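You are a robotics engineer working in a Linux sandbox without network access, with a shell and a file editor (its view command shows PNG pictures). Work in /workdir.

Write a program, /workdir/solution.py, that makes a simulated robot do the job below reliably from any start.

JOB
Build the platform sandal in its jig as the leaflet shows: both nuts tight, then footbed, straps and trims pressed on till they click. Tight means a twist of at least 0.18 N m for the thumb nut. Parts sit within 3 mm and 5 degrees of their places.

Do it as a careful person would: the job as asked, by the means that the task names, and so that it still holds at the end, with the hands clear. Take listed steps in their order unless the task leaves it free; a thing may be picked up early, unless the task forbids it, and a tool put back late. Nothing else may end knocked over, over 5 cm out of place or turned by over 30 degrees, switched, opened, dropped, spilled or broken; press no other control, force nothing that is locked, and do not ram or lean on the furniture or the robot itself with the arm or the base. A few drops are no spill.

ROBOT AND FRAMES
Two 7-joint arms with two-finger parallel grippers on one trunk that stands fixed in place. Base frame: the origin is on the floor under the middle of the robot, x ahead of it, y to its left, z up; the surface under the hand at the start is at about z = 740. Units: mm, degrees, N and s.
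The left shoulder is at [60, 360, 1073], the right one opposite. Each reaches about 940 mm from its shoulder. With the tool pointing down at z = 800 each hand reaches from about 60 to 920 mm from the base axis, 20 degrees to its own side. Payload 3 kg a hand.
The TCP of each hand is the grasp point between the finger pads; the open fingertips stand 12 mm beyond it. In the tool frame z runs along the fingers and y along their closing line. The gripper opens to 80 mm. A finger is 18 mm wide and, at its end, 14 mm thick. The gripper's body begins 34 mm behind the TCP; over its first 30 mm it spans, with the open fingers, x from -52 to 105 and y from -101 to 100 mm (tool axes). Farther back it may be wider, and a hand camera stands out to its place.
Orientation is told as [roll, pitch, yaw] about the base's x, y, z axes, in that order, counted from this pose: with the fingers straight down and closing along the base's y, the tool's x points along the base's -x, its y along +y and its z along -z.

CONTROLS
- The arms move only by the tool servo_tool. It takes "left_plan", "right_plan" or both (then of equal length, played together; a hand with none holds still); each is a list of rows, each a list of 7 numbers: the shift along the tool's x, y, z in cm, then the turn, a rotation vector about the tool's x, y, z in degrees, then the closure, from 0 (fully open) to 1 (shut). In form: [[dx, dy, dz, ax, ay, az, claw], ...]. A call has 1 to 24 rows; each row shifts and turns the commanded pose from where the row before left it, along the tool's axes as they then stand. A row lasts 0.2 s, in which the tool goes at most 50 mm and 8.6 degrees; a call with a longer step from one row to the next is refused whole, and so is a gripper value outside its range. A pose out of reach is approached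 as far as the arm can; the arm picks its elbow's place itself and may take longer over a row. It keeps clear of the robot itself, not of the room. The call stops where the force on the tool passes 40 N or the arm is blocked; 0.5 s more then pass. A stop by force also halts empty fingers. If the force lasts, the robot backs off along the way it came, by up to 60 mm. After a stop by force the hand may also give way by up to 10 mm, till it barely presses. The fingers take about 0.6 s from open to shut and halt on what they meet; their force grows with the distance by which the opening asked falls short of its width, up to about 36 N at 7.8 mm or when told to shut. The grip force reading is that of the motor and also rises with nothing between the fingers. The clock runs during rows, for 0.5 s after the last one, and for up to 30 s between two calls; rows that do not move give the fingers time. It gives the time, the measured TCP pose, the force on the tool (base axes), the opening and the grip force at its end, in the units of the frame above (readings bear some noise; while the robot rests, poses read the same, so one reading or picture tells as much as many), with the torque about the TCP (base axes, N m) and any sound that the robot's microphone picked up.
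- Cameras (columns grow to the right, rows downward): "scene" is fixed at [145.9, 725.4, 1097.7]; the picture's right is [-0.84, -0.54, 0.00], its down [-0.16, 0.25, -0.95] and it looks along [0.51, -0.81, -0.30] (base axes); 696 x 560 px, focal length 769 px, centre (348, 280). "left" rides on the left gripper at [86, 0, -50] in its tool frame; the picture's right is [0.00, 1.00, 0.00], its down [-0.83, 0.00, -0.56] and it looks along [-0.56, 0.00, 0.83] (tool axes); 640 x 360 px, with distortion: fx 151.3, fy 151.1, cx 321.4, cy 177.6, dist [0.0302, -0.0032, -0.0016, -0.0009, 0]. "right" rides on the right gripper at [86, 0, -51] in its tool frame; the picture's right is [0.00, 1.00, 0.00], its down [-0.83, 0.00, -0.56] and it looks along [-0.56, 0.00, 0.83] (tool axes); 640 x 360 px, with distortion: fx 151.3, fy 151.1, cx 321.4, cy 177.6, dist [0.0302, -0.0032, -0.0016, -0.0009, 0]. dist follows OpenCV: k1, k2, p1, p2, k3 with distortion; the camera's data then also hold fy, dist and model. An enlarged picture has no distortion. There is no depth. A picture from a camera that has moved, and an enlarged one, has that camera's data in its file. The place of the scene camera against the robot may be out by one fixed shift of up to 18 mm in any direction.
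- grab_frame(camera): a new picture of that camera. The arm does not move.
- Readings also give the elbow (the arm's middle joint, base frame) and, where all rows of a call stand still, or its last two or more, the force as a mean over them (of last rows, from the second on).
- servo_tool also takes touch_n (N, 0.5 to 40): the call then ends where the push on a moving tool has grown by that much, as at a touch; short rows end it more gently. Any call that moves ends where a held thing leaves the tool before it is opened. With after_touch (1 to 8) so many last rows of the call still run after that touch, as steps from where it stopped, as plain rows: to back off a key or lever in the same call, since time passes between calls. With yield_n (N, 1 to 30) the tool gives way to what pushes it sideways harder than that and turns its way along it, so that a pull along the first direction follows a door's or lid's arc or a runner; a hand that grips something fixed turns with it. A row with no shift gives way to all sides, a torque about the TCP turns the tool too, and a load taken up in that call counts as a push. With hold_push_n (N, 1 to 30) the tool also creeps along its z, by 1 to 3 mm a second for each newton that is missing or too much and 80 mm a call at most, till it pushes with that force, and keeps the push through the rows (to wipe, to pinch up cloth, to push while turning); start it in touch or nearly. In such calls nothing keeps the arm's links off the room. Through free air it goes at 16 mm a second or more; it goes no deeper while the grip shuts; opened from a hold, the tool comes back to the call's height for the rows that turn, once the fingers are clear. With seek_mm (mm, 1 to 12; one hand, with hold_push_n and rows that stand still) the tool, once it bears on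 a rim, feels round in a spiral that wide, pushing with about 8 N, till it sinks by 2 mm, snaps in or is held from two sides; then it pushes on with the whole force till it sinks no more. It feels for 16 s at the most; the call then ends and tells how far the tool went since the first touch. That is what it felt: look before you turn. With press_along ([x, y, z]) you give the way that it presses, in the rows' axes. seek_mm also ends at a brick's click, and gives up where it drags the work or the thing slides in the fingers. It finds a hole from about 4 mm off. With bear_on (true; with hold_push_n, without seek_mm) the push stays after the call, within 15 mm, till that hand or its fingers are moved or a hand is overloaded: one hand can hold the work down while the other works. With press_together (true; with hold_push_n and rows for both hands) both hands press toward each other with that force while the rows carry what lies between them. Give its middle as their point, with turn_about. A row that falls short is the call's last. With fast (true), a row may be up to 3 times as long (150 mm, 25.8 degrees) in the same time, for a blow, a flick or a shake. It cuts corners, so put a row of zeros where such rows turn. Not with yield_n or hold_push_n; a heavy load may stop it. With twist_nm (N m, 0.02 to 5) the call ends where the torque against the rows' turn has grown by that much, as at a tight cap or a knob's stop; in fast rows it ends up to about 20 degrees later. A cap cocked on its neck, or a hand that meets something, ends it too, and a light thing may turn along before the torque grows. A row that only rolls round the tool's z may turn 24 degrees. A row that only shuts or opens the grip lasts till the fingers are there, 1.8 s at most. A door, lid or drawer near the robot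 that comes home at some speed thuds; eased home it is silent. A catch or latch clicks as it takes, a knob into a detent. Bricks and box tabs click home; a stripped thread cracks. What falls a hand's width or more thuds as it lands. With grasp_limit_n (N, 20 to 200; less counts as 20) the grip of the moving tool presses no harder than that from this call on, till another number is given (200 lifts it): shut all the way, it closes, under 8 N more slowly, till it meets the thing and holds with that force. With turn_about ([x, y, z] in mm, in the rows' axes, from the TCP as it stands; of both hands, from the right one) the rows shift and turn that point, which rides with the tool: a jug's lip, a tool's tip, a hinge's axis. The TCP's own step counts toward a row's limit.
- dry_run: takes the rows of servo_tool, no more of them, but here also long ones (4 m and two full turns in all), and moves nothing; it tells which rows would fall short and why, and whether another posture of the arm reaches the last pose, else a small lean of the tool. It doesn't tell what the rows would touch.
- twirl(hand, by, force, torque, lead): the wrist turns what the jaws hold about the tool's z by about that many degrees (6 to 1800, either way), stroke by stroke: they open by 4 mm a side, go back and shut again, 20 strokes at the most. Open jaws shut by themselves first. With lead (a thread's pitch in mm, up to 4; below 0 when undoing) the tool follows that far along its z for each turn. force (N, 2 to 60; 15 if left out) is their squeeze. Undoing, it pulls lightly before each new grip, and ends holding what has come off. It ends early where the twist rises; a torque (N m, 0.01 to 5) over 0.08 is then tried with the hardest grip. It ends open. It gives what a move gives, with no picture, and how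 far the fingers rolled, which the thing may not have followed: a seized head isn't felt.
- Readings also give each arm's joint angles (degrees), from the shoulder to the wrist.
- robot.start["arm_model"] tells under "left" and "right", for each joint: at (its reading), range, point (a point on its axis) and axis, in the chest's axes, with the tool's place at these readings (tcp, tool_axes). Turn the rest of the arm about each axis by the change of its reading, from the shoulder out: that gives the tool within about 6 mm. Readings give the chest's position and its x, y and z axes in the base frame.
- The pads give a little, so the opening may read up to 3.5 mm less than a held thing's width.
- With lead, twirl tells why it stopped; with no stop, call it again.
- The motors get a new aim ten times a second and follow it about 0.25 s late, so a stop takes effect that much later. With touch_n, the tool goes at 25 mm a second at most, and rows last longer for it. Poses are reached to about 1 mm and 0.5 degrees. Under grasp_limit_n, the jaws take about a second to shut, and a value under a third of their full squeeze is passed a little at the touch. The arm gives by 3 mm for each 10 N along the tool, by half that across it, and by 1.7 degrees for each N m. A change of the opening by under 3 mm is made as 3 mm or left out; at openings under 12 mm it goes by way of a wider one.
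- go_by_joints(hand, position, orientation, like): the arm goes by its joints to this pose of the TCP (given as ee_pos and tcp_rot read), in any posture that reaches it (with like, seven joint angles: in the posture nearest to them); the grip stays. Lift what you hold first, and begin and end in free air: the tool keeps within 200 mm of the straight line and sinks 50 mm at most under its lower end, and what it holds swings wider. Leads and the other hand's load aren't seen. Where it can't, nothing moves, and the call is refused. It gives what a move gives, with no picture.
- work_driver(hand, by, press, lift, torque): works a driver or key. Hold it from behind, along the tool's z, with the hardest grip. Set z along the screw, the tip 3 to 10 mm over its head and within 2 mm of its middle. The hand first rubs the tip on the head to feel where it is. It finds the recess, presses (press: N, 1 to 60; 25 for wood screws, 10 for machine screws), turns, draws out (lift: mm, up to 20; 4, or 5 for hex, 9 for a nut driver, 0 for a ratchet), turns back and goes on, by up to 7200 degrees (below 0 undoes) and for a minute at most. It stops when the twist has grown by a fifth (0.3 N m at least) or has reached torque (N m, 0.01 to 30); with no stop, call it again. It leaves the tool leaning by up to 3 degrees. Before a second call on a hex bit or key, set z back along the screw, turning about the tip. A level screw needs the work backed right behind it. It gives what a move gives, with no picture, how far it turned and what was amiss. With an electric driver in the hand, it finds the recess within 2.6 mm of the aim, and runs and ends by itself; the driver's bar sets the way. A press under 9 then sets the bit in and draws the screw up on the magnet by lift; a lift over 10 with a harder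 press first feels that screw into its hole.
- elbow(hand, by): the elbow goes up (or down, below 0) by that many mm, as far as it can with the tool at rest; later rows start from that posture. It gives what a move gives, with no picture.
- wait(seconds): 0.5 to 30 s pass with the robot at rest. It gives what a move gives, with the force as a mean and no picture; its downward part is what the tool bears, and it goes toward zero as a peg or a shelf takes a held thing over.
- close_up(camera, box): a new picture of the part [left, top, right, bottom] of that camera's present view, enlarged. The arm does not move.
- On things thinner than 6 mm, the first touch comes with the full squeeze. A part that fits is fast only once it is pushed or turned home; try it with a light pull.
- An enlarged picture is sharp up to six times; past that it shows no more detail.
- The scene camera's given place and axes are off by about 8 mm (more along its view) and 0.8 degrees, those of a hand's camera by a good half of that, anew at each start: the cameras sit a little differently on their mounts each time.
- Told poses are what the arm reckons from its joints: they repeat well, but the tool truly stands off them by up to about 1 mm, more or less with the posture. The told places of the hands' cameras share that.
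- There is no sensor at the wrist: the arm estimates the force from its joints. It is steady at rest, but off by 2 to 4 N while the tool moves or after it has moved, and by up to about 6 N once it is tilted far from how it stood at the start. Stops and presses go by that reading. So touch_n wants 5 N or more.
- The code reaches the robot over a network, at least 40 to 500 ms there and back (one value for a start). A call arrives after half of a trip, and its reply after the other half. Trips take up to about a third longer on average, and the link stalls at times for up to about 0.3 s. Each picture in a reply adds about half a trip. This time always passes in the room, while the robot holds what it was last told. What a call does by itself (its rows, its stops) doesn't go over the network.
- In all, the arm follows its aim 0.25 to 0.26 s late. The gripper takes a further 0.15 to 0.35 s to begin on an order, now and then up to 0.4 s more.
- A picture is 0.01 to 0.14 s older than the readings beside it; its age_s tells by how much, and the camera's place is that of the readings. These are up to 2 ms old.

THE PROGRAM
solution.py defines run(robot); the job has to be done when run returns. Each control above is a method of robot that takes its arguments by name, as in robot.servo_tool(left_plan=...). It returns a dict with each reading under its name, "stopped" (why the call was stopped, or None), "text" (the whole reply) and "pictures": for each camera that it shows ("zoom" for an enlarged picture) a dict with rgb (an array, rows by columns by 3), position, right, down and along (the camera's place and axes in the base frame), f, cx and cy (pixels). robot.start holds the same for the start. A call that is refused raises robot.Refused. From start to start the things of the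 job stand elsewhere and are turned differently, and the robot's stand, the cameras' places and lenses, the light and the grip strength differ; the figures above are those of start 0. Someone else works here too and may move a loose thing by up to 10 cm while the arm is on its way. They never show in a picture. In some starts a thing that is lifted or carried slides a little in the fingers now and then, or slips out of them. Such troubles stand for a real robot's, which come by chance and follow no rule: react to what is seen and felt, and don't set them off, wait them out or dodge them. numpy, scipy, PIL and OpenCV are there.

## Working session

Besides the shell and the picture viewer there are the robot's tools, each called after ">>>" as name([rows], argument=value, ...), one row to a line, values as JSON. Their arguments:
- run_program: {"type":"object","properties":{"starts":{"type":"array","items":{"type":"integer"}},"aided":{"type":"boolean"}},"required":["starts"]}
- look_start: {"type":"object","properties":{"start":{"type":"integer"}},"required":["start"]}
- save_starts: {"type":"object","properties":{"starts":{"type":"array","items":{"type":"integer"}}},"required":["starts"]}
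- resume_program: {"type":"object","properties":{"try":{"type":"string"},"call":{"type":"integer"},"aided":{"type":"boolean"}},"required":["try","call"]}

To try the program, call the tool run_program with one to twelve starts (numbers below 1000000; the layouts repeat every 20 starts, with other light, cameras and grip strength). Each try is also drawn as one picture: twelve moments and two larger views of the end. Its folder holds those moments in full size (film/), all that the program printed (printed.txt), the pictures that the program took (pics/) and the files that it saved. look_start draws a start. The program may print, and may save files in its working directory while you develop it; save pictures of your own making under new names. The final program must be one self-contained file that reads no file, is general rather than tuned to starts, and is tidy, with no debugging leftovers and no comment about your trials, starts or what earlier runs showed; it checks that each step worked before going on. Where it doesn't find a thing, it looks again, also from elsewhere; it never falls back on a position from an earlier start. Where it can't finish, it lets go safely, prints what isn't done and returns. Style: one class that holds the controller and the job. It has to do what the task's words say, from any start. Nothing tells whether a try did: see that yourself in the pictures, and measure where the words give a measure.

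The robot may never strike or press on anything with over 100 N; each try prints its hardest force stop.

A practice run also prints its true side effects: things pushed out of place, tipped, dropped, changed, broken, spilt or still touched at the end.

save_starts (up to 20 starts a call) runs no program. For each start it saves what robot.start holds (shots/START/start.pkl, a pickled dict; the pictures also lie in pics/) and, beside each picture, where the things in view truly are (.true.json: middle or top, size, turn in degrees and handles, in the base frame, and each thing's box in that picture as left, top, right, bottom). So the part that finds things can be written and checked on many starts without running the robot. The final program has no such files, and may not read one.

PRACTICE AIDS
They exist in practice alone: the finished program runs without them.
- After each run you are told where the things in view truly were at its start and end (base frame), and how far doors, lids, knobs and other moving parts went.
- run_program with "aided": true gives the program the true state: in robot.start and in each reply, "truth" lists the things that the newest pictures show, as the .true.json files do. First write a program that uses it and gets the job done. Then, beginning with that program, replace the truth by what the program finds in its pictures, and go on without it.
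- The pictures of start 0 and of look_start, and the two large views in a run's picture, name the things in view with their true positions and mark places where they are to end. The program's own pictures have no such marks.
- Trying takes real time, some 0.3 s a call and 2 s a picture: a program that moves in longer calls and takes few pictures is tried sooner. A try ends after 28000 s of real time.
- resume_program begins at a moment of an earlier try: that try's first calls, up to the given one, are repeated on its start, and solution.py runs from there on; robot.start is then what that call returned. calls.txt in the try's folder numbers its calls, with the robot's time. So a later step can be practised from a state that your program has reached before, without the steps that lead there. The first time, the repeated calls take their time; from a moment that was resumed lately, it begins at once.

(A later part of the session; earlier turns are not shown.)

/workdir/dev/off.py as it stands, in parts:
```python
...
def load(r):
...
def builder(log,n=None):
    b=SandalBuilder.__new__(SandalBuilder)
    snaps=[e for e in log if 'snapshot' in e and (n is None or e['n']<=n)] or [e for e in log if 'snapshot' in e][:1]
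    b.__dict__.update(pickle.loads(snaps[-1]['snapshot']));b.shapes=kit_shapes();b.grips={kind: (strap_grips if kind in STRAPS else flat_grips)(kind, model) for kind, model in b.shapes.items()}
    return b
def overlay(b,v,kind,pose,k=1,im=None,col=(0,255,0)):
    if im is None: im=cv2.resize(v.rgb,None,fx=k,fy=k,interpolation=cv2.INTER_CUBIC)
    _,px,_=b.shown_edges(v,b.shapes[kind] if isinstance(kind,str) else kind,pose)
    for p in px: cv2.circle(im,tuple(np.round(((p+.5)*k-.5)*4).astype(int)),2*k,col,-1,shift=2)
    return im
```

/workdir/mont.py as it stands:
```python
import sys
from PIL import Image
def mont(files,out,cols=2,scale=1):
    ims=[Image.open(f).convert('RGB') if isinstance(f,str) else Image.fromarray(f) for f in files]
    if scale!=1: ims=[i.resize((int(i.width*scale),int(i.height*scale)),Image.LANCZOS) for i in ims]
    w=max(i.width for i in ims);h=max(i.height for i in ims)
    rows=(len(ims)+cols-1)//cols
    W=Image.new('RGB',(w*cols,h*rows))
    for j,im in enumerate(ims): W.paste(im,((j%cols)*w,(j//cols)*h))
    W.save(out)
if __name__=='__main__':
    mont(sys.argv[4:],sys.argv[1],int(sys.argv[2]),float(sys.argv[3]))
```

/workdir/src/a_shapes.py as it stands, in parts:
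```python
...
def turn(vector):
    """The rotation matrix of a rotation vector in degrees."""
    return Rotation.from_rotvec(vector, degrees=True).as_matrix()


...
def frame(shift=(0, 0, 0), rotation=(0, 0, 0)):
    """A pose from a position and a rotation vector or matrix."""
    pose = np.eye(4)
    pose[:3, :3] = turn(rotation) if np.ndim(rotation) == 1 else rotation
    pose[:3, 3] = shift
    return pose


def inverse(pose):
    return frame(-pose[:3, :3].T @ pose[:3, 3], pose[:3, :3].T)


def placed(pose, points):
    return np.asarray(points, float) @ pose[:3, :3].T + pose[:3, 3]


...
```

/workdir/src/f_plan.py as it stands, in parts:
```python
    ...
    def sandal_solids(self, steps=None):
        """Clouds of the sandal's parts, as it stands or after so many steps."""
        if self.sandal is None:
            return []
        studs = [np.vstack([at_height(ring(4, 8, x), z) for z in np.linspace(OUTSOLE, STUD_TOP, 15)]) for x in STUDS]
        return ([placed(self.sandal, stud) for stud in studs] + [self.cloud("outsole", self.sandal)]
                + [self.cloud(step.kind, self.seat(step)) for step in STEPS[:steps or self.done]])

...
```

```bash
cd /workdir/dev && cat build.sh full.py wrap.py res.py off.py sub.py; cat fake.py all20.sh; nproc; free -g
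```

```text
#!/bin/bash
# build.sh [experiment.py]  -> solution.py with the dev wrapper
cd /workdir
cat src/a_shapes.py src/[b-z]_*.py dev/wrap.py $1 > solution.py && python -m py_compile solution.py && wc -l solution.py

def run(robot):
    b = Dev(robot)
    try:
        b.build()
    finally:
        b.dump()


# ======== development wrapper (not part of the final program) ========
import sys, pickle, time, base64, zlib, traceback
np.set_printoptions(precision=1, suppress=True, linewidth=200)
class Dev(SandalBuilder):
    def __init__(s, robot):
        s.log = []; s.ncalls = 0; s.t0 = time.time(); s.truth = None; s.tag = ''
        if robot.start['clock'] < 1: super().__init__(robot)
    def call(s, control, **k):
        r = super().call(control, **k); s.ncalls += 1
        if 'truth' in r: s.truth = r['truth']
        s.log.append(dict(n=s.ncalls, control=control, args=k, reply={a: b for a, b in r.items() if a not in ('pictures', 'truth', 'text')}, text=r.get('text') if control != 'close_up' and (r.get('stopped') or control != 'servo_tool') else None, aim={h: s.aim[h].copy() for h in SIDES}))
        return r
    def shoot(s, hand, points, *a, **k):
        v = super().shoot(hand, points, *a, **k)
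        tag = '/'.join(f.name for f in traceback.extract_stack()[:-1] if f.name not in ('run', '<module>', 'main'))[-60:]
        s.log.append(dict(n=s.ncalls, view=dict(hand=hand, tool=v.tool, f=v.f, centre=v.centre, png=cv2.imencode('.png', v.rgb)[1], free=cv2.imencode('.png', v.free)[1]), lens=s.lens[hand].copy(), tag=s.tag or tag, truth=s.truth, gap=s.gap(hand)))
        v.n = s.ncalls
        return v
    def fit(s, views, kind, guess, *a, **k):
        pose, q = super().fit(views, kind, guess, *a, **k)
        s.log.append(dict(n=s.ncalls, fit=kind, views=[v.n for v in views], guess=guess, pose=pose, q=q))
        return pose, q
    def snapshot(s):
        d = {k: v for k, v in s.__dict__.items() if k not in ('robot', 'state', 'shapes', 'log', 't0', 'grips', 'truth')}
        s.log.append(dict(n=s.ncalls, snapshot=pickle.dumps(d)))
    def dump(s):
        pickle.dump(s.log, open('log.pkl', 'wb')); print('calls', s.ncalls, 'clock', s.state['clock'], 'real', round(time.time() - s.t0), 'cpu', round(time.process_time()))
    def restore(s, robot, blob):
        s.__dict__.update(pickle.loads(zlib.decompress(base64.b64decode(blob))))
        s.robot = robot; s.state = robot.start; s.shapes = kit_shapes()
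        s.grips = {kind: (strap_grips if kind in STRAPS else flat_grips)(kind, model) for kind, model in s.shapes.items()}
    def note(s, *a):
        s.log.append(dict(n=s.ncalls, note=' '.join(map(str, a)), clock=s.state['clock']))
        open('notes.txt', 'a').write(f"{s.ncalls} t{s.state['clock']:.0f} " + ' '.join(map(str, a)) + '\n')
    def carry_out(s, step):
        s.snapshot(); s.note('STEP', s.done, step.kind); super().carry_out(step)
    def survey(s, *a, **k):
        s.snapshot(); super().survey(*a, **k); s.note('survey', [(p.kind[:3], *np.round(s.middle(p)).astype(int).tolist(), round(p.quality, 2)) for p in s.parts])
    def recover(s, *a):
        s.snapshot(); s.note('RECOVER', [f.name for f in traceback.extract_tb(sys.exc_info()[2])][-4:], sys.exc_info()[1]); super().recover(*a)
    def take(s, part, plan):
        T = part.pose @ plan.grip.pose
        s.note('take', part.kind, plan.hand, 'w', plan.grip.width, s.spelled(plan.hand, T).round(), f'cost {plan.cost:.1f}'); super().take(part, plan)
    def check_load(s, hand):
        old = s.load[hand].pose
        try: super().check_load(hand)
        finally:
            d = s.load[hand].pose @ inverse(old); s.note('  load', f"q{[e['q'] for e in s.log if 'fit' in e][-1]:.2f}", d[:3, 3], rotvec(d), 'gap', s.gap(hand))
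    def inspect(s, hand, part):
        old = part.pose; k = len(s.log)
        try: return super().inspect(hand, part)
        finally: s.note('  inspect', [round(e['q'], 2) for e in s.log[k:] if 'fit' in e], part.pose[:3, 3] - old[:3, 3], rotvec(part.pose @ inverse(old)))
    def sight(s, hand, kind, pose, *a, **k):
        p, q = super().sight(hand, kind, pose, *a, **k); s.note('  sight', kind, f'q{q:.2f}', p[:3, 3] - pose[:3, 3], rotvec(p @ inverse(pose))); return p, q
    def feel(s, hand, goal, force, *a, **k):
        r = super().feel(hand, goal, force, *a, **k); s.note('  feel', force, r, s.pose(hand)[:3, 3] - goal[:3, 3], s.state[hand + '_ft_force'], s.state.get('heard')); return r
    def set_down(s, hand, seat):
        s.note('set_down', seat[:3, 3]); super().set_down(hand, seat)
    def press_on(s, step):
        s.note('PRESS_ON'); return super().press_on(step)
    def drag(s, part, plan):
        s.note('drag', part.kind, plan.hand); super().drag(part, plan)
"""res.py RUN CALL [code]: builds a solution.py that goes on from the snapshot at that call."""
import sys,pickle,zlib,base64,glob,os
run,n=sys.argv[1],int(sys.argv[2]);code=sys.argv[3] if len(sys.argv)>3 else 'b.work()'
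d=sorted(glob.glob(f'/workdir/runs/*{run}'))[-1]
log=pickle.load(open(d+'/log.pkl','rb'))
snap=[e for e in log if 'snapshot' in e and e['n']<=n][-1]['snapshot'];print('snapshot at',pickle.loads(snap)['ncalls'])
code=code.replace('\n','\n        ')
open('/tmp/exp.py','w').write(f'''

def run(robot):
    b = Dev(robot); b.restore(robot, {base64.b64encode(zlib.compress(snap))!r})
    b.ncalls = {n}
    try:
        {code}
    finally:
        b.dump()
''')
os.system('bash /workdir/dev/build.sh /tmp/exp.py')
import sys,pickle,glob,time,numpy as np,cv2
sys.path.append('/workdir')
from mont import mont
exec(''.join(open(f).read() for f in sorted(glob.glob('/workdir/src/[a-z]_*.py'))).replace('def run(','def run_('))
np.set_printoptions(precision=1,suppress=True,linewidth=190)
def rundir(r):
    return r if '/' in str(r) else sorted(glob.glob(f'/workdir/runs/*{r}'))[-1]
def load(r):
    log=pickle.load(open(rundir(r)+'/log.pkl','rb'))
    V=[]
    for e in log:
        if 'view' in e:
            d=e['view'];V.append(SimpleNamespace(hand=d['hand'],tool=d['tool'],f=d['f'],centre=d['centre'],rgb=cv2.imdecode(d['png'],-1),free=cv2.imdecode(d['free'],-1),blurs={},tag=e['tag'],n=e['n'],truth=e['truth'],gap=e['gap'],lens=e['lens']))
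    for view in V:
        colours = np.log(view.rgb[::4, ::4][view.free[::4, ::4] > 0] + 12.0)
        colours = colours[colours.sum(axis=1) > np.percentile(colours.sum(axis=1), 30)]
        tint = np.ptp(colours, axis=1)
        view.grey = np.median(colours[tint <= np.percentile(tint, 25)], axis=0)
    return log,V
def builder(log,n=None):
    b=SandalBuilder.__new__(SandalBuilder)
    snaps=[e for e in log if 'snapshot' in e and (n is None or e['n']<=n)] or [e for e in log if 'snapshot' in e][:1]
    b.__dict__.update(pickle.loads(snaps[-1]['snapshot']));b.shapes=kit_shapes();b.grips={kind: (strap_grips if kind in STRAPS else flat_grips)(kind, model) for kind, model in b.shapes.items()}
    return b
def overlay(b,v,kind,pose,k=1,im=None,col=(0,255,0)):
    if im is None: im=cv2.resize(v.rgb,None,fx=k,fy=k,interpolation=cv2.INTER_CUBIC)
    _,px,_=b.shown_edges(v,b.shapes[kind] if isinstance(kind,str) else kind,pose)
    for p in px: cv2.circle(im,tuple(np.round(((p+.5)*k-.5)*4).astype(int)),2*k,col,-1,shift=2)
    return im
def sub(p,a,b):
    p='/workdir/'+p;s=open(p).read(); assert s.count(a)==1,(p,s.count(a),a); open(p,'w').write(s.replace(a,b))
def between(p,a,b,new):
    p='/workdir/'+p;s=open(p).read(); assert s.count(a)==1,(p,s.count(a),a);i=s.index(a);j=s.index(b,i+1) if b else len(s); open(p,'w').write(s[:i]+new+s[j:])
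"""A kinematic stand-in for the robot, to try the planner and the job's flow without pictures."""
from off import *
from lay import things
class Fake(SandalBuilder):
    def __init__(s,i,seed=0,o=None):
        st=pickle.load(open(f'/workdir/shots/{i}/start.pkl','rb'))
        super().__init__(SimpleNamespace(start=st,Refused=KeyError));s.T=things(i);s.out=[];s.rng=np.random.default_rng(seed)
        c=[t for t in s.T if 'outsole' in t['name']][0]['centre'];s.d=np.zeros(2) if o is None else np.subtract(o,c[:2])
        s.J=frame([*(c[:2]+s.d),750],[0,0,-90]);s.w=80
    def pose(s,h): return s.aim[h] if hasattr(s,'aim') else super().pose(h)
    def gap(s,h): return s.w
    def play(s,h,poses,**k):
        s.rows(h,poses);s.aim[h]=poses[-1];s.clicked|='hold_push_n' in k
        m=max(s.strain(h,p) for p in poses)
        if m>1.05:
            import traceback
            w=max(poses,key=lambda p:s.strain(h,p))
            s.out.append(f'!strain{m:.2f}'+str([f.name for f in traceback.extract_stack()[-5:-2]])+str(s.spelled(h,w).round())+str(s.spelled(h,poses[-1]).round()))
    def can_follow(s,h,g): return True
    def find_outsole(s): return s.J
    def calibrate(s,h,o): return o
    def survey(s):
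        s.parts=[]
        for t in s.T:
            n=t['name'];c=np.array(t['centre'],float);c[:2]+=s.d
            k=next((k for k in('toe strap','instep strap','nut','daisy','button','footbed','layer') if k in n),None)
            if not k: continue
            if k=='layer': k='yellow layer' if abs(abs(c[1]-s.J[1,3])-180)<30 else 'blue layer'
            R=turn([0,0,t['yaw']])
            if k in STRAPS and t['tilt']>45: R=turn([0,0,t['yaw']+s.rng.choice([0,90,180,270])])@turn([0,90,0])
            p=frame([c[0],c[1],750 if k!='button' or c[2]>750 else 740])@s.resting(k,R)
            if k in STRAPS:
                over=s.cloud(k,p)[:,0].max()-(s.J[0,3]+250)
                if over>0:p=frame([-over,0,0])@p
            s.parts.append(SimpleNamespace(kind=k,pose=p))
        if s.surveys: raise SystemError
        s.surveys=1
    def inspect(s,h,p): return True
    def check_load(s,h): pass
    def sight(s,h,k,p,*a): return p,1
    def screw_down(s,*a): pass
    def note(s,*a): pass
    def take(s,part,plan):
        s.w=plan.grip.width;s.out.append(f"{plan.hand[0]}:{part.kind[:3]}"+('' if plan.grip.width>20 else 'W')+(f'/{slant(part.pose@plan.grip.pose):.0f}' if slant(part.pose@plan.grip.pose)>1 else '')+(f'({plan.cost:.0f})' if plan.cost>9 else ''));super().take(part,plan)
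    def set_down(s,*a): s.out.append('>');super().set_down(*a)
    def drag(s,part,plan): s.out.append(f'drag/{slant(s.aim[plan.hand]):.0f}');super().drag(part,plan)
if __name__=='__main__':
    import builtins;P=print
    for a in sys.argv[1:]:
        i,*o=map(int,a.split(','))
        f=Fake(i,o=o or None);t=time.time()
        builtins.print=lambda *x:None if 'confirm' in str(x[0]) else f.out.append('['+str(x[0])+']')
        try:f.build()
        except SystemError: pass
        finally:builtins.print=P
        print(a,f'{time.time()-t:.0f}s',' '.join(f.out))
(python fake.py 0 1 2 3 4 5 6 7 8 9 > /tmp/f1 2>&1 & python fake.py 10 11 12 13 14 15 16 17 18 19 >/tmp/f2 2>&1; wait; cat /tmp/f1 /tmp/f2 | cut -c1-400)
2
               total        used        free      shared  buff/cache   available
Mem:               3           0           3           0           0           3
Swap:              0           0           0
```

```bash
cd /workdir && tail -n 75 runs/020_start10/notes.txt | cut -c1-220; cat runs/020_start10/printed.txt | tail
```

```text
265 t353   load q0.94 [-0.2  0.8 -0.5] [-0.1  0.7  0. ] gap 24.0
267 t356   sight blue layer q0.76 [-0.1  0.2 -0. ] [-0.  -0.   0.2]
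269 t358   load q0.92 [ 0.5  0.1 -0.2] [0.1 0.4 0. ] gap 24.0
271 t361   feel 6 True [ 1.2 -0.6 10.9] [-0.9, 0.0, -0.3] None
272 t370    lower True [ 3.1 -1.2  8.9] it sank and bears again, or is held from two sides; the comm
273 t433    twirl  [579.9 -51.9 835.7]
274 t495    twirl  [580.  -52.5 833.3]
275 t530    twirl the twist at the wrist rose to the torque asked for [579.8 -51.5 833.1]
281 t536    twists [0.0, 0.05, 0.12, 0.42, 0.56]
287 t541   sight blue layer q0.79 [ 0.7  0.  -0.5] [-0.4 -0.2  0.2]
288 t541   sight nut q0.86 [-0.2 -1.2  0.8] [-0.4  0.   1.4]
288 t541 STEP 6 nut
292 t548   inspect [0.91, 0.91] [2.1 0.4 0.2] [ 0.1 -0.1 -0.1]
294 t550   inspect [0.94, 0.93] [-0.6 -0.6  0.3] [ 0.2 -0.   0.3]
295 t552   feel 10 False [0.4 0.3 0. ] [-0.3, 1.3, -0.4] None
295 t552 take nut right w 26.0 [ 566. -245.  764.    0.   -0.   60.] cost 7.6
298 t555   load q0.95 [ 0.6 -0.5  0.3] [0.1 0.1 0. ] gap 24.2
300 t558   sight blue layer q0.72 [-0.2 -0.7 -0.5] [-0.   0.  -0.4]
302 t559   load q0.97 [ 0.3 -0.  -0.2] [-0.1  0.2  0. ] gap 24.2
304 t562   feel 6 True [ 1.2  0.6 12.8] [0.8, 0.1, -0.1] None
305 t570    lower True [-2.8 -1.5  8.3]  it sank and bears again, or is held from two sides; the com
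306 t633    twirl  [579.9  51.4 836. ]
307 t695    twirl  [580.7  51.4 833.8]
308 t732    twirl the twist at the wrist rose to the torque asked for [580.5  51.9 833.9]
329 t751    twists [0.0, 0.23, 0.2, 0.0, 0.12, 0.05, 0.0, -0.08, 0.18, 0.44, 0.44, 0.18, 0.21, 0.17, 0.06, 0.14, 0.1, -0.07, -0.12, -0.27]
335 t756   sight blue layer q0.67 [-1.3 -0.8 -1.4] [-0.4  1.  -0.5]
336 t756   sight nut q0.84 [-0.6 -0.7  0.3] [ 0.3 -0.2  4.6]
336 t756 STEP 7 footbed
339 t760   inspect [0.84, 0.84] [ 1.9  0.8 -1.1] [-0.4 -0.2 -0. ]
341 t762   inspect [0.85, 0.85] [-0.3 -1.4 -0.6] [-0.1  0.1 -0.2]
342 t765   feel 10 False [-0.2 -0.1  0.5] [0.0, 0.8, 1.4] None
342 t765 drag footbed right
343 t766   feel 5 True [ 0.2 -0.   4.8] [-0.6, 0.0, 1.5] None
346 t772   inspect [0.25, 0.85] [ 8.4 -6.   0.1] [ 0.1 -0.1 12.1]
349 t776   inspect [0.96, 0.96] [-0.2  0.4 -0.4] [-0.2  0.1  0.1]
351 t777   inspect [0.95, 0.95] [0.6 0.3 0.2] [ 0.  -0.  -0.1]
352 t780   feel 10 False [ 0.8 -0.4  0.1] [-2.0, 1.5, 2.3] None
352 t780 take footbed right w 57 [ 634. -364.  765.   -0.    0.  192.] cost 3.4
355 t783   load q0.85 [-0.9 -0.6  0.2] [-0.3  0.1 -0.1] gap 55.5
357 t787   load q0.88 [ 0. -0. -0.] [ 0.  -0.1 -0. ] gap 55.5
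359 t791   feel 6 True [0.9 0.1 2.9] [0.1, 0.4, 1.2] None
359 t791    lower True [0.9 0.1 0.9]  the force on the tool changed by as much as was asked; the 
360 t793    press 12 -0.40000000000009095 [-0.9, -1.4, 11.9] None
361 t795    press 20 -1.400000000000091 [-3.2, -3.3, 18.1] snap
367 t800   sight footbed q0.92 [ 0.6  0.8 -1.2] [ 0.1 -0.  -0.2]
367 t800 STEP 8 toe strap
371 t808   inspect [0.73, 0.32, 0.39] [ 1.7 -1.7 -1.5] [ 3.7 -0.8 -0.5]
374 t810   inspect [0.78, 0.43, 0.32] [1.1 2.1 0.2] [ 0.2 -0.3  0.1]
376 t812   inspect [0.71, 0.72, 0.43] [-0.3 -1.1 -0.1] [-0.2  0.5 -0.3]
377 t815   feel 10 False [-0.  -0.2  0.4] [0.2, 0.2, 0.7] None
377 t815 take toe strap left w 69.99977658793351 [764.  29. 780.  -0.   0.  -0.] cost 4.2
380 t818   load q0.65 [ 0.3  0.5 -1.1] [-0.5  0.6 -0.4] gap 68.8
382 t821   sight footbed q0.92 [ 0.2 -0.7 -0.2] [-0.   0.   0.1]
384 t823   load q0.72 [ 0.2  0.1 -0.3] [ 0.1 -0.6  0. ] gap 68.8
386 t826   feel 6 True [ 0.6 -0.8  5.7] [0.6, 0.9, 0.6] None
386 t826    lower True [ 0.6 -0.8  3.7] the force on the tool changed by as much as was asked; the c
387 t828    press 12 -0.2999999999999545 [-1.3, 2.3, 12.8] None
388 t830    press 20 -1.6999999999999318 [-3.3, 4.9, 20.5] snap
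394 t836   sight footbed q0.79 [ 0.1 -1.  -0.8] [-0.2  0.1  0.2]
395 t836   sight toe strap q0.74 [ 0.3 -0.6  1. ] [ 0.5  0.1 -0.5]
395 t836 STEP 9 instep strap
398 t840   inspect [0.64, 0.63, 0.22] [-1.6 -0.2  2.3] [-4.1 -0.2 -0.3]
400 t842   inspect [0.44, 0.52, 0.24] [-1.8  0.5 -4.4] [-1.1  5.1  1.1]
406 t857   inspect [0.7, 0.65, 0.32] [1.3 1.2 3.1] [ 6.4 -4.  -1.2]
411 t869   inspect [0.53, 0.64, 0.24] [ 0.9 -0.7  1.7] [-5.2 -1.4 -0.2]
413 t870   inspect [0.5, 0.49, 0.25] [-1.  -0.8 -2. ] [-3.5  2.2 -0. ]
414 t873   feel 10 True [-12.8   0.8  39.2] [-1.1, -0.6, 0.0] None
415 t874 RECOVER ['carry_out', 'carry_out', 'fetch', 'reach_for'] the fingers met something on their way to the instep strap
446 t912 survey [('dai', 690, -2, 757, 0.79), ('ins', 782, -75, 763, 0.78), ('but', 690, -58, 755, 0.73)]
446 t912 STEP 9 instep strap
452 t927   inspect [0.66, 0.6, 0.3] [-0.5 -0.3  1.6] [-5.1 -0.6 -0.3]
454 t928   inspect [0.52, 0.57, 0.2] [-1.7 -0.8 -1.5] [-2.1  2.5 -0.1]
455 t930   feel 10 True [-9.   4.3 26.1] [-3.5, -0.3, 1.0] None
456 t932 RECOVER ['carry_out', 'carry_out', 'fetch', 'reach_for'] the fingers met something on their way to the instep strap
489 t970 survey [('dai', 689, -3, 756, 0.81), ('but', 690, -59, 755, 0.76), ('ins', 782, -75, 763, 0.75)]
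the nut has slid too far in the fingers
the fingers met something on their way to the instep strap
the fingers met something on their way to the instep strap
calls 491 clock 977.2 real 1357 cpu 34
```

```bash
cd /workdir && tail -n 90 runs/020_start2/notes.txt | cut -c1-200
```

```text
292 t704    press 12 -0.20000000000004547 [-5.1, -0.9, 10.3] None
293 t706    press 20 -1.3999999999999773 [-9.3, -4.2, 20.5] snap
299 t712   sight footbed q0.93 [ 0.2 -0.1  0.1] [ 0.  -0.1  0. ]
299 t712 STEP 8 toe strap
302 t716   inspect [0.7, 0.56, 0.4] [1.9 1.1 0. ] [-2.3  1.1 -0.4]
304 t718   inspect [0.23, 0.63, 0.33] [-7.9 26.6 -2.6] [1.1 0.  2.3]
308 t720   inspect [0.71, 0.49, 0.3] [1.2 1.1 2.2] [-1.4 -0.3 -2. ]
310 t721   inspect [0.61, 0.46, 0.31] [ 0.1 -1.6 -0.2] [ 0.1 -0.1  0.2]
311 t724   feel 10 False [-0.4  0.2 -0.6] [-0.6, 0.0, -1.1] None
311 t724 take toe strap right w 10.5 [ 838. -106.  768.    5.  -18.  201.] cost 17.2
314 t727   load q0.70 [-0.2  0.2 -1.4] [-0.9  1.9 -0.2] gap 10.8
314 t727 set_down [ 873.6 -345.1  762.5]
317 t740   feel 6 True [ 1.2 -0.1  2.2] [-0.6, -1.2, -1.1] None
323 t752   inspect [0.72, 0.47, 0.22] [-1.2 -0.1  3.1] [-0.2 -2.9 -1.4]
325 t754   inspect [0.58, 0.57, 0.22] [-1.   0.1 -1.7] [-0.   4.  -0.2]
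326 t756   feel 10 False [-0.1 -0.2 -0.1] [-1.0, 0.2, -0.2] None
326 t756 take toe strap right w 69.99977658793351 [ 844. -344.  768.   -1.  -44.  179.] cost 8.9
329 t759   load q0.75 [1.5 0.5 0.1] [-0.2 -0.5 -0.2] gap 68.8
331 t764   sight footbed q0.83 [-0.8 -0.1 -0.4] [-0.  -0.1 -0.2]
333 t765   load q0.78 [-0.   0.2  0.1] [ 0.1 -0.1  0.3] gap 68.8
335 t768   feel 6 True [ 0.2 -0.3  5.4] [-0.8, 1.2, 0.7] None
335 t768    lower True [ 0.2 -0.3  3.4]  the force on the tool changed by as much as was asked; the 
336 t771    press 12 -0.8999999999999773 [-3.8, 1.0, 13.3] None
337 t773    press 20 -2.0 [-5.1, 1.6, 20.1] snap
343 t780   sight footbed q0.74 [-0.4 -0.1  0.3] [ 0.4 -0.3  0.1]
344 t780   sight toe strap q0.82 [-0.1  0.5  2.1] [ 0.1 -0.2 -0.4]
344 t780 STEP 9 instep strap
350 t785   inspect [0.43, 0.75, 0.33] [2.4 3.1 4.7] [-0.5 -2.3  1.3]
356 t790   inspect [0.74, 0.37, 0.26] [-0.  -1.5  0. ] [-0.2 -0.3 -0.2]
358 t791   inspect [0.78, 0.22, 0.35] [ 0.2  0.5 -0.2] [ 0.6 -0.   0.2]
359 t795   feel 10 False [-0.1  1.7  0.1] [-0.9, -0.2, -1.4] None
359 t795 take instep strap right w 10.5 [ 845. -190.  769.   19.  -10.   64.] cost 15.3
362 t797   load q0.57 [-0.1  0.5  0.8] [-0.1 -0.3 -1.1] gap 11.5
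362 t797 set_down [706.3  84.7 762.5]
364 t803   feel 6 True [ 1.3 -0.3  2.4] [-0.3, 0.0, -0.4] None
371 t818   inspect [0.49, 0.64, 0.27] [-3.  -3.1  1. ] [-0.5 -2.1 -0.4]
373 t819   inspect [0.72, 0.49, 0.27] [-0.5 -0.4 -1.6] [0.2 3.5 0.3]
374 t822   feel 10 False [ 0.1 -0.1 -0.6] [-1.0, 1.7, 0.0] None
374 t822 take instep strap left w 54.90333706689559 [ 649.   81.  767.   -0.  -44. -180.] cost 5.1
377 t825   load q0.78 [-0.2 -0.1  0.4] [ 0.5  0.7 -0. ] gap 55.1
379 t830   sight footbed q0.77 [-0.6  0.  -0.9] [ 0.  -0.  -0.2]
381 t831   load q0.77 [ 0.3  0.1 -0. ] [0.2 0.2 0.1] gap 55.1
383 t834   feel 6 True [ 0.1 -0.4 11. ] [0.5, -0.8, -2.5] None
384 t851    lower False [-1.7  1.5  2.4] 
387 t854   sight footbed q0.76 [-1.3  0.4 -0.9] [-0.  -0.   0.3]
389 t855   load q0.78 [-0.2  0.  -0.1] [-0.3 -2.5  0. ] gap 55.1
391 t858   feel 6 True [ 0.4 -0.2  5.5] [-1.1, 1.2, -0.1] None
391 t858    lower True [ 0.4 -0.2  3.5] the force on the tool changed by as much as was asked; the c
392 t860    press 12 -0.2999999999999545 [-2.8, 0.0, 12.1] None
393 t862    press 20 -1.1999999999999318 [-4.5, 1.2, 20.7] snap
399 t868   sight footbed q0.59 [-1.  -0.5 -2. ] [0.1 0.1 0.4]
400 t868   sight instep strap q0.61 [ 0.9 -1.   0.2] [-0.6 -0.8 -0. ]
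400 t868 STEP 10 daisy
404 t880   inspect [0.8, 0.8] [ 1.9 -0.8  0.3] [-0.  -0.   0.2]
406 t882   inspect [0.8, 0.79] [ 0.4 -0.3  0.1] [ 0.1  0.  -0.1]
407 t884   feel 10 False [0.1 0.1 0.4] [-0.6, -0.6, -0.6] None
407 t884 take daisy right w 37.64192464409748 [ 792. -102.  766.    0.   -0.  180.] cost 3.4
410 t887   load q0.69 [ 0.7  0.8 -0. ] [0.2 0.1 0.3] gap 36.7
413 t894   sight toe strap q0.56 [1.1 0.9 0.3] [-0.9 -0.4 -0.5]
415 t895   load q0.65 [-0.5  0.1  0.4] [-0.  -0.1 -0. ] gap 36.7
417 t898   feel 6 True [-0.   0.4  7.4] [0.1, -0.2, -1.3] None
418 t915    lower False [-2.5  0.3  1.4] 
421 t917   sight toe strap q0.57 [1.2 1.2 0.1] [-0.2 -0.5 -0.2]
423 t918   load q0.63 [-0.3  0.   0. ] [-0.  0. -0.] gap 36.7
425 t921   feel 6 True [-0.3  0.4  7.2] [0.1, 0.0, -1.6] None
426 t938    lower False [-3.1 -1.4  1.1] 
429 t941   sight toe strap q0.50 [0.9 1.  0.4] [-0.2  0.1 -0.2]
431 t942   load q0.64 [-0.1 -0.  -0. ] [ 0.1  0.1 -0.1] gap 36.7
433 t945   feel 6 True [ 0.7 -0.4  6.5] [-0.9, -0.6, -1.8] None
434 t962    lower False [-4.5 -1.9  0.5] 
437 t964   sight toe strap q0.63 [ 0.7  0.7 -0. ] [-0.1 -0.7 -0.2]
439 t965   load q0.62 [-0.1  0.  -0.1] [-0.   0.4 -0.1] gap 36.7
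441 t968   feel 6 True [ 0.1 -0.   6.5] [-0.2, -0.3, -0.3] None
442 t984    lower True [-6.5 -3.1  1.2]  it sank and bears again, or is held from two sides; the com
443 t986    press 12 -1.1999999999999318 [-0.2, 1.8, 13.3] None
444 t988    press 20 -1.8999999999999773 [-3.1, 1.4, 19.7] snap
450 t994   sight footbed q0.52 [-0.3  0.9 -0.5] [ 0.1  0.3 -0.7]
451 t994   sight daisy q0.77 [-0.1  1.1  1.1] [-0.2 -0.  -0.4]
451 t994 STEP 11 button
454 t1000   inspect [0.87, 0.87] [ 2.1 -0.3 -0.1] [-0.   0.  -0.2]
456 t1001   inspect [0.87, 0.89] [-0.3 -0.9 -0. ] [-0.   0.  -0.3]
457 t1004   feel 10 False [ 0.2 -0.1  0.1] [-0.5, 0.0, -0.9] None
457 t1004 take button right w 22.0 [ 796. -188.  764.   -0.   -0.  164.] cost 4.0
460 t1007   load q0.59 [ 0.5  0.4 -1. ] [-0.3 -3.4 -0. ] gap 20.9
462 t1010   sight instep strap q0.65 [0.9 1.1 0.1] [ 0.2 -0.4 -0.2]
464 t1012   load q0.89 [ 0.3  0.3 -0.1] [-0.2 -0.6  0. ] gap 20.9
466 t1014   feel 6 True [0.6 0.  6.8] [-0.7, -0.2, -0.5] None
467 t1017    lower True [-0.1 -0.4  0.6]  it sank and bears again, or is held from two sides; the com
473 t1022   sight footbed q0.66 [ 1.4 -0.8 -1.5] [-0.1  0.1  0.1]
474 t1022   sight button q0.83 [-0.8  0.7  0.7] [-0.   0.2 -1.1]
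```

```bash
cd /workdir/dev && cat > /tmp/a.py <<'E'
from off import *
log,V=load('020_start10')
for e in log:
    if 'control' in e and e['n'] in (412,414,415,453,455,456):
        r=e['reply'];print(e['n'],e['control'],{k:(v if 'plan' not in k else len(v)) for k,v in e['args'].items()},r.get('stopped'))
        for h in ('left','right'): print('   ',h,r[h+'_ee_pos'],r[h+'_tcp_rot'],r[h+'_ft_force'],r[h+'_ft_torque'],r[h+'_joint angles'],r[h+'_grip_width'])
        print(e['text'])
b=builder(log,446)
vs=[v for v in V if v.n in (398,400,411,413,452,454)]
ims=[]
for v in vs:
    f=[e for e in log if 'fit' in e and e['views']==[v.n]]
    f=max(f,key=lambda e:e['q'])
    ims.append(overlay(b,v,f['fit'],f['pose']))
    print(v.n,f['pose'][:3,3],f['pose'][:3,0],[ (t['name'],t['centre']) for t in v.truth if 'instep' in t['name']])
cv2.imwrite('/tmp/m.png',np.vstack([np.hstack(ims[i:i+2]) for i in (0,2,4)])[...,::-1])
E
python /tmp/a.py 2>&1 || PYTHONPATH=. python /tmp/a.py
```

```text
Traceback (most recent call last):
  File "/tmp/a.py", line 1, in <module>
    from off import *
ModuleNotFoundError: No module named 'off'Traceback (most recent call last):
  File "/tmp/a.py", line 1, in <module>
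    from off import *
  File "/workdir/dev/off.py", line 1, in <module>
    import sys,pickle,glob,time,numpy as np,cv2
ModuleNotFoundError: No module named 'cv2'
```

```bash
cd /workdir/dev && echo $PYTHONPATH; python - < /tmp/a.py
```

```text
412 servo_tool {'left_plan': 2} None
    left [740.7, -67.2, 801.3] [6.1, 41.1, 177.9] [-1.5, 0.0, 1.6] [-0.07, 0.13, 0.07] [18.2, 60.0, 16.4, 76.4, -85.9, 20.7, -85.7] 66.8
    right [500.0, -419.1, 1022.0] [0.0, 0.0, 0.0] [-1.4, 0.3, -0.6] [0.05, -0.15, 0.12] [-1.7, -14.3, -5.9, 142.1, -1.9, 52.2, -6.2] 16.2
None
414 servo_tool {'left_plan': 9, 'touch_n': 10} stopped in row 6 (left hand): the arm was blocked (forearm on something outside); the commanded pose is now the measured one
    left [756.5, -72.4, 806.2] [9.1, 40.8, 180.0] [-1.1, -0.6, 0.0] [-0.2, -0.16, 0.02] [17.1, 62.6, 18.0, 72.3, -82.7, 19.7, -89.5] 66.8
    right [499.9, -419.2, 1021.9] [0.0, 0.0, 0.0] [-0.2, -0.2, 0.6] [0.17, -0.06, 0.18] [-1.7, -14.3, -5.9, 142.1, -1.9, 52.2, -6.2] 16.2
clock: 873.2
left_ee_pos: [756.5, -72.4, 806.2]
left_tcp_rot: [9.1, 40.8, 180.0]
left_ft_force: [-1.1, -0.6, 0.0]
left_ft_torque: [-0.2, -0.16, 0.02]
left_grip_width: 66.8
left_gripper_force: 0.0
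left_joint angles: [17.1, 62.6, 18.0, 72.3, -82.7, 19.7, -89.5]
left_elbow: [355.2, 243.1, 1148.8]
right_ee_pos: [499.9, -419.2, 1021.9]
right_tcp_rot: [0.0, 0.0, 0.0]
right_ft_force: [-0.2, -0.2, 0.6]
right_ft_torque: [0.17, -0.06, 0.18]
right_grip_width: 16.2
right_gripper_force: 0.1
right_joint angles: [-1.7, -14.3, -5.9, 142.1, -1.9, 52.2, -6.2]
right_elbow: [61.1, -369.1, 1399.0]
left joints allow a turn about the tool's z of: [120.0, -300.0]
the left forearm leant on something, up to 43 N
chest position: [-0.1, -0.0, 1073.0]
chest axes: [[1.0, 0.0, 0.0], [0.0, 1.0, 0.0], [0.0, 0.0, 1.0]]
hardest press of base, trunk or arm so far: 42 N
stops so far: 1
stopped in row 6 (left hand): the arm was blocked (forearm on something outside); the commanded pose is now the measured one
415 servo_tool {'left_plan': 2} None
    left [717.6, -62.6, 850.7] [9.1, 40.8, -180.0] [-0.4, -1.5, 1.0] [-0.01, 0.04, 0.17] [16.8, 50.5, 16.9, 86.3, -85.7, 19.0, -82.5] 66.8
    right [499.8, -419.0, 1022.0] [0.0, 0.0, 0.0] [0.5, 1.3, -0.3] [0.1, 0.1, 0.14] [-1.6, -14.3, -5.9, 142.1, -1.9, 52.2, -6.2] 16.2
None
453 servo_tool {'left_plan': 2} None
    left [740.3, -66.0, 800.3] [7.2, 41.1, 178.4] [-2.2, -0.3, 1.4] [-0.04, 0.03, 0.01] [7.8, 63.9, 31.9, 76.9, -98.1, 27.8, -85.2] 66.8
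    right [500.0, -420.6, 1022.9] [-0.2, -0.1, -0.1] [-0.3, 0.3, -0.1] [-0.03, -0.11, -0.08] [3.8, -14.7, -11.4, 142.1, -3.9, 52.2, -4.8] 79.5
None
455 servo_tool {'left_plan': 9, 'touch_n': 10} stopped in row 6 (left hand): the arm was blocked (forearm on something outside); the commanded pose is now the measured one
    left [759.7, -68.9, 793.5] [9.0, 40.6, 179.7] [-3.5, -0.3, 1.0] [-0.14, -0.22, 0.13] [8.1, 68.3, 32.5, 70.7, -95.1, 26.8, -90.0] 66.8
    right [499.7, -420.8, 1022.8] [-0.2, -0.1, -0.1] [-0.5, 1.5, 0.2] [-0.17, -0.09, -0.06] [3.8, -14.7, -11.4, 142.1, -3.9, 52.2, -4.8] 79.5
clock: 930.4
left_ee_pos: [759.7, -68.9, 793.5]
left_tcp_rot: [9.0, 40.6, 179.7]
left_ft_force: [-3.5, -0.3, 1.0]
left_ft_torque: [-0.14, -0.22, 0.13]
left_grip_width: 66.8
left_gripper_force: 0.0
left_joint angles: [8.1, 68.3, 32.5, 70.7, -95.1, 26.8, -90.0]
left_elbow: [370.1, 270.9, 1125.1]
right_ee_pos: [499.7, -420.8, 1022.8]
right_tcp_rot: [-0.2, -0.1, -0.1]
right_ft_force: [-0.5, 1.5, 0.2]
right_ft_torque: [-0.17, -0.09, -0.06]
right_grip_width: 79.5
right_gripper_force: 0.0
right_joint angles: [3.8, -14.7, -11.4, 142.1, -3.9, 52.2, -4.8]
right_elbow: [59.0, -376.0, 1398.9]
left joints allow a turn about the tool's z of: [110.0, -210.0]
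the left forearm leant on something, up to 37 N
chest position: [-0.2, -0.0, 1073.0]
chest axes: [[1.0, -0.0001, 0.0001], [0.0001, 1.0, 0.0], [-0.0001, 0.0, 1.0]]
hardest press of base, trunk or arm so far: 42 N
stops so far: 2
stopped in row 6 (left hand): the arm was blocked (forearm on something outside); the commanded pose is now the measured one
456 servo_tool {'left_plan': 2} None
    left [719.6, -58.9, 836.7] [8.9, 40.5, 179.6] [-1.1, -1.1, 0.3] [-0.11, 0.07, 0.09] [5.5, 56.2, 32.4, 85.5, -97.0, 26.8, -82.6] 66.8
    right [499.8, -420.5, 1023.0] [-0.2, -0.1, -0.1] [-1.5, 0.8, 1.0] [-0.04, -0.17, -0.02] [3.8, -14.7, -11.4, 142.1, -3.9, 52.2, -4.8] 79.5
None
398 [822.8 -80.1 764.5] [ 0.  -0.1 -1. ] [('instep strap', [782.0, -74.0, 763.0])]
400 [821.  -79.6 760.1] [-0.1 -0.1 -1. ] [('instep strap', [782.0, -74.0, 763.0])]
411 [823.3 -79.1 764.9] [ 0.  -0.1 -1. ] [('instep strap', [782.0, -74.0, 763.0])]
413 [822.3 -79.9 762.9] [-0.  -0.1 -1. ] [('instep strap', [782.0, -74.0, 763.0])]
452 [823.3 -79.4 764.3] [ 0.  -0.1 -1. ] [('instep strap', [782.0, -74.0, 763.0])]
454 [822.2 -78.7 762.1] [-0.   0.1 -1. ] [('instep strap', [782.0, -74.0, 763.0])]
```

```bash
cd /workdir/dev && cat > /tmp/a.py <<'E'
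from off import *
st=pickle.load(open('/workdir/shots/10/start.pkl','rb'))
m=st['arm_model']['left']
for k in m: print(k,m[k])
def fk(hand,q):
    m=st['arm_model'][hand];T=np.eye(4);out=[]
    for at,p,a,qq in zip(m['at'],m['point'],m['axis'],q):
        p=np.array(p,float);a=np.array(a,float)
        out.append((placed(T,p)+st['chest position'],T[:3,:3]@a))
        R=turn(a*(qq-at));T=T@frame(p-R@p,R)
    return out,placed(T,m['tcp'])+st['chest position']
log,V=load('020_start10')
b=builder(log,446)
cl=np.vstack(b.sandal_solids())
for e in log:
    if 'control' in e and e['n'] in (412,414,453,455):
        r=e['reply'];J,tcp=fk('left',r['left_joint angles'])
        print(e['n'],tcp,r['left_ee_pos'])
        for j in (3,4,5,6): print('  ',j+1,J[j][0],J[j][1].round(2).tolist())
        W,a6=J[5];a5=J[4][1]
        F=frame(W,np.column_stack([np.cross(a6,a5),a6,a5]))
        loc=placed(inverse(F),cl);d=np.linalg.norm(loc,axis=1)
        print('   nearest to W',d.min(),loc[d.argmin()],' radial from j6',np.hypot(loc[:,0],loc[:,2]).min(),loc[np.hypot(loc[:,0],loc[:,2]).argmin()])
E
python - < /tmp/a.py
```

```text
at [5.24, 0.78, -0.36, 125.53, 0.03, 53.64, 4.9]
range [[-164.0, 164.0], [-99.0, 99.0], [-164.0, 164.0], [6.0, 174.0], [-164.0, 164.0], [-33.0, 179.0], [-209.0, 119.0]]
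point [[60.0, 360.0, 0.0], [60.0, 360.0, 0.0], [64.3, 359.6, 316.0], [146.5, 352.6, 314.8], [503.5, 322.1, 153.9], [503.5, 322.1, 153.9], [591.2, 314.6, 47.0]]
axis [[0.0, 0.0, -1.0], [0.0914, 0.9958, 0.0], [-0.0136, 0.0012, -0.9999], [0.0851, 0.9964, 0.0001], [-0.8029, 0.0685, 0.5922], [0.0847, 0.9964, -0.0004], [-0.0008, 0.0005, 1.0]]
slides [False, False, False, False, False, False, False]
tcp [591.3, 314.6, -53.0]
tool_axes [[-1.0, -0.0007, -0.0008], [-0.0007, 1.0, -0.0005], [0.0008, -0.0005, -1.0]]
412 [740.7 -67.6 801.3] [740.7, -67.2, 801.3]
   4 [ 350.2  240.  1162.4] [0.43, 0.87, -0.24]
   5 [620.4  46.  953.7] [-0.55, 0.47, 0.69]
   6 [620.4  46.  953.7] [0.74, -0.1, 0.66]
   7 [675.7 -54.6 876.2] [-0.65, 0.13, 0.75]
   nearest to W 119.04401708992827 [-31.1 -84.4 -78. ]  radial from j6 42.489570345302745 [ -16.3 -131.3  -39.2]
414 [756.1 -72.9 806.4] [756.5, -72.4, 806.2]
   4 [ 355.   242.5 1148.7] [0.42, 0.87, -0.27]
   5 [632.4  47.  950.9] [-0.57, 0.48, 0.66]
   6 [632.4  47.  950.9] [0.76, -0.01, 0.65]
   7 [691.6 -56.9 881.2] [-0.65, 0.16, 0.75]
   nearest to W 117.66367859553641 [-36.5 -90.8 -65.3]  radial from j6 33.93461894856462 [ -17.4 -138.   -29.1]
453 [739.4 -66.9 800.6] [740.3, -66.0, 800.3]
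   4 [ 365.6  274.1 1149.1] [0.35, 0.81, -0.47]
   5 [620.6  49.6 951.9] [-0.49, 0.59, 0.64]
   6 [620.6  49.6 951.9] [0.74, -0.1, 0.66]
   7 [674.6 -52.4 875.4] [-0.65, 0.14, 0.75]
   nearest to W 117.19535809023333 [-40.3 -83.1 -72.2]  radial from j6 41.489153214111774 [ -20.5 -129.6  -36.1]
455 [759.5 -68.4 793.1] [759.7, -68.9, 793.5]
   4 [ 369.8  271.1 1125.1] [0.32, 0.81, -0.5]
   5 [636.2  51.3 938.3] [-0.52, 0.59, 0.62]
   6 [636.2  51.3 938.3] [0.76, -0.01, 0.65]
   7 [695.4 -52.5 868.2] [-0.64, 0.16, 0.75]
   nearest to W 105.98912240057673 [-36.6 -85.1 -51.5]  radial from j6 22.74055895642013 [ -13.6 -132.4  -18.2]
```

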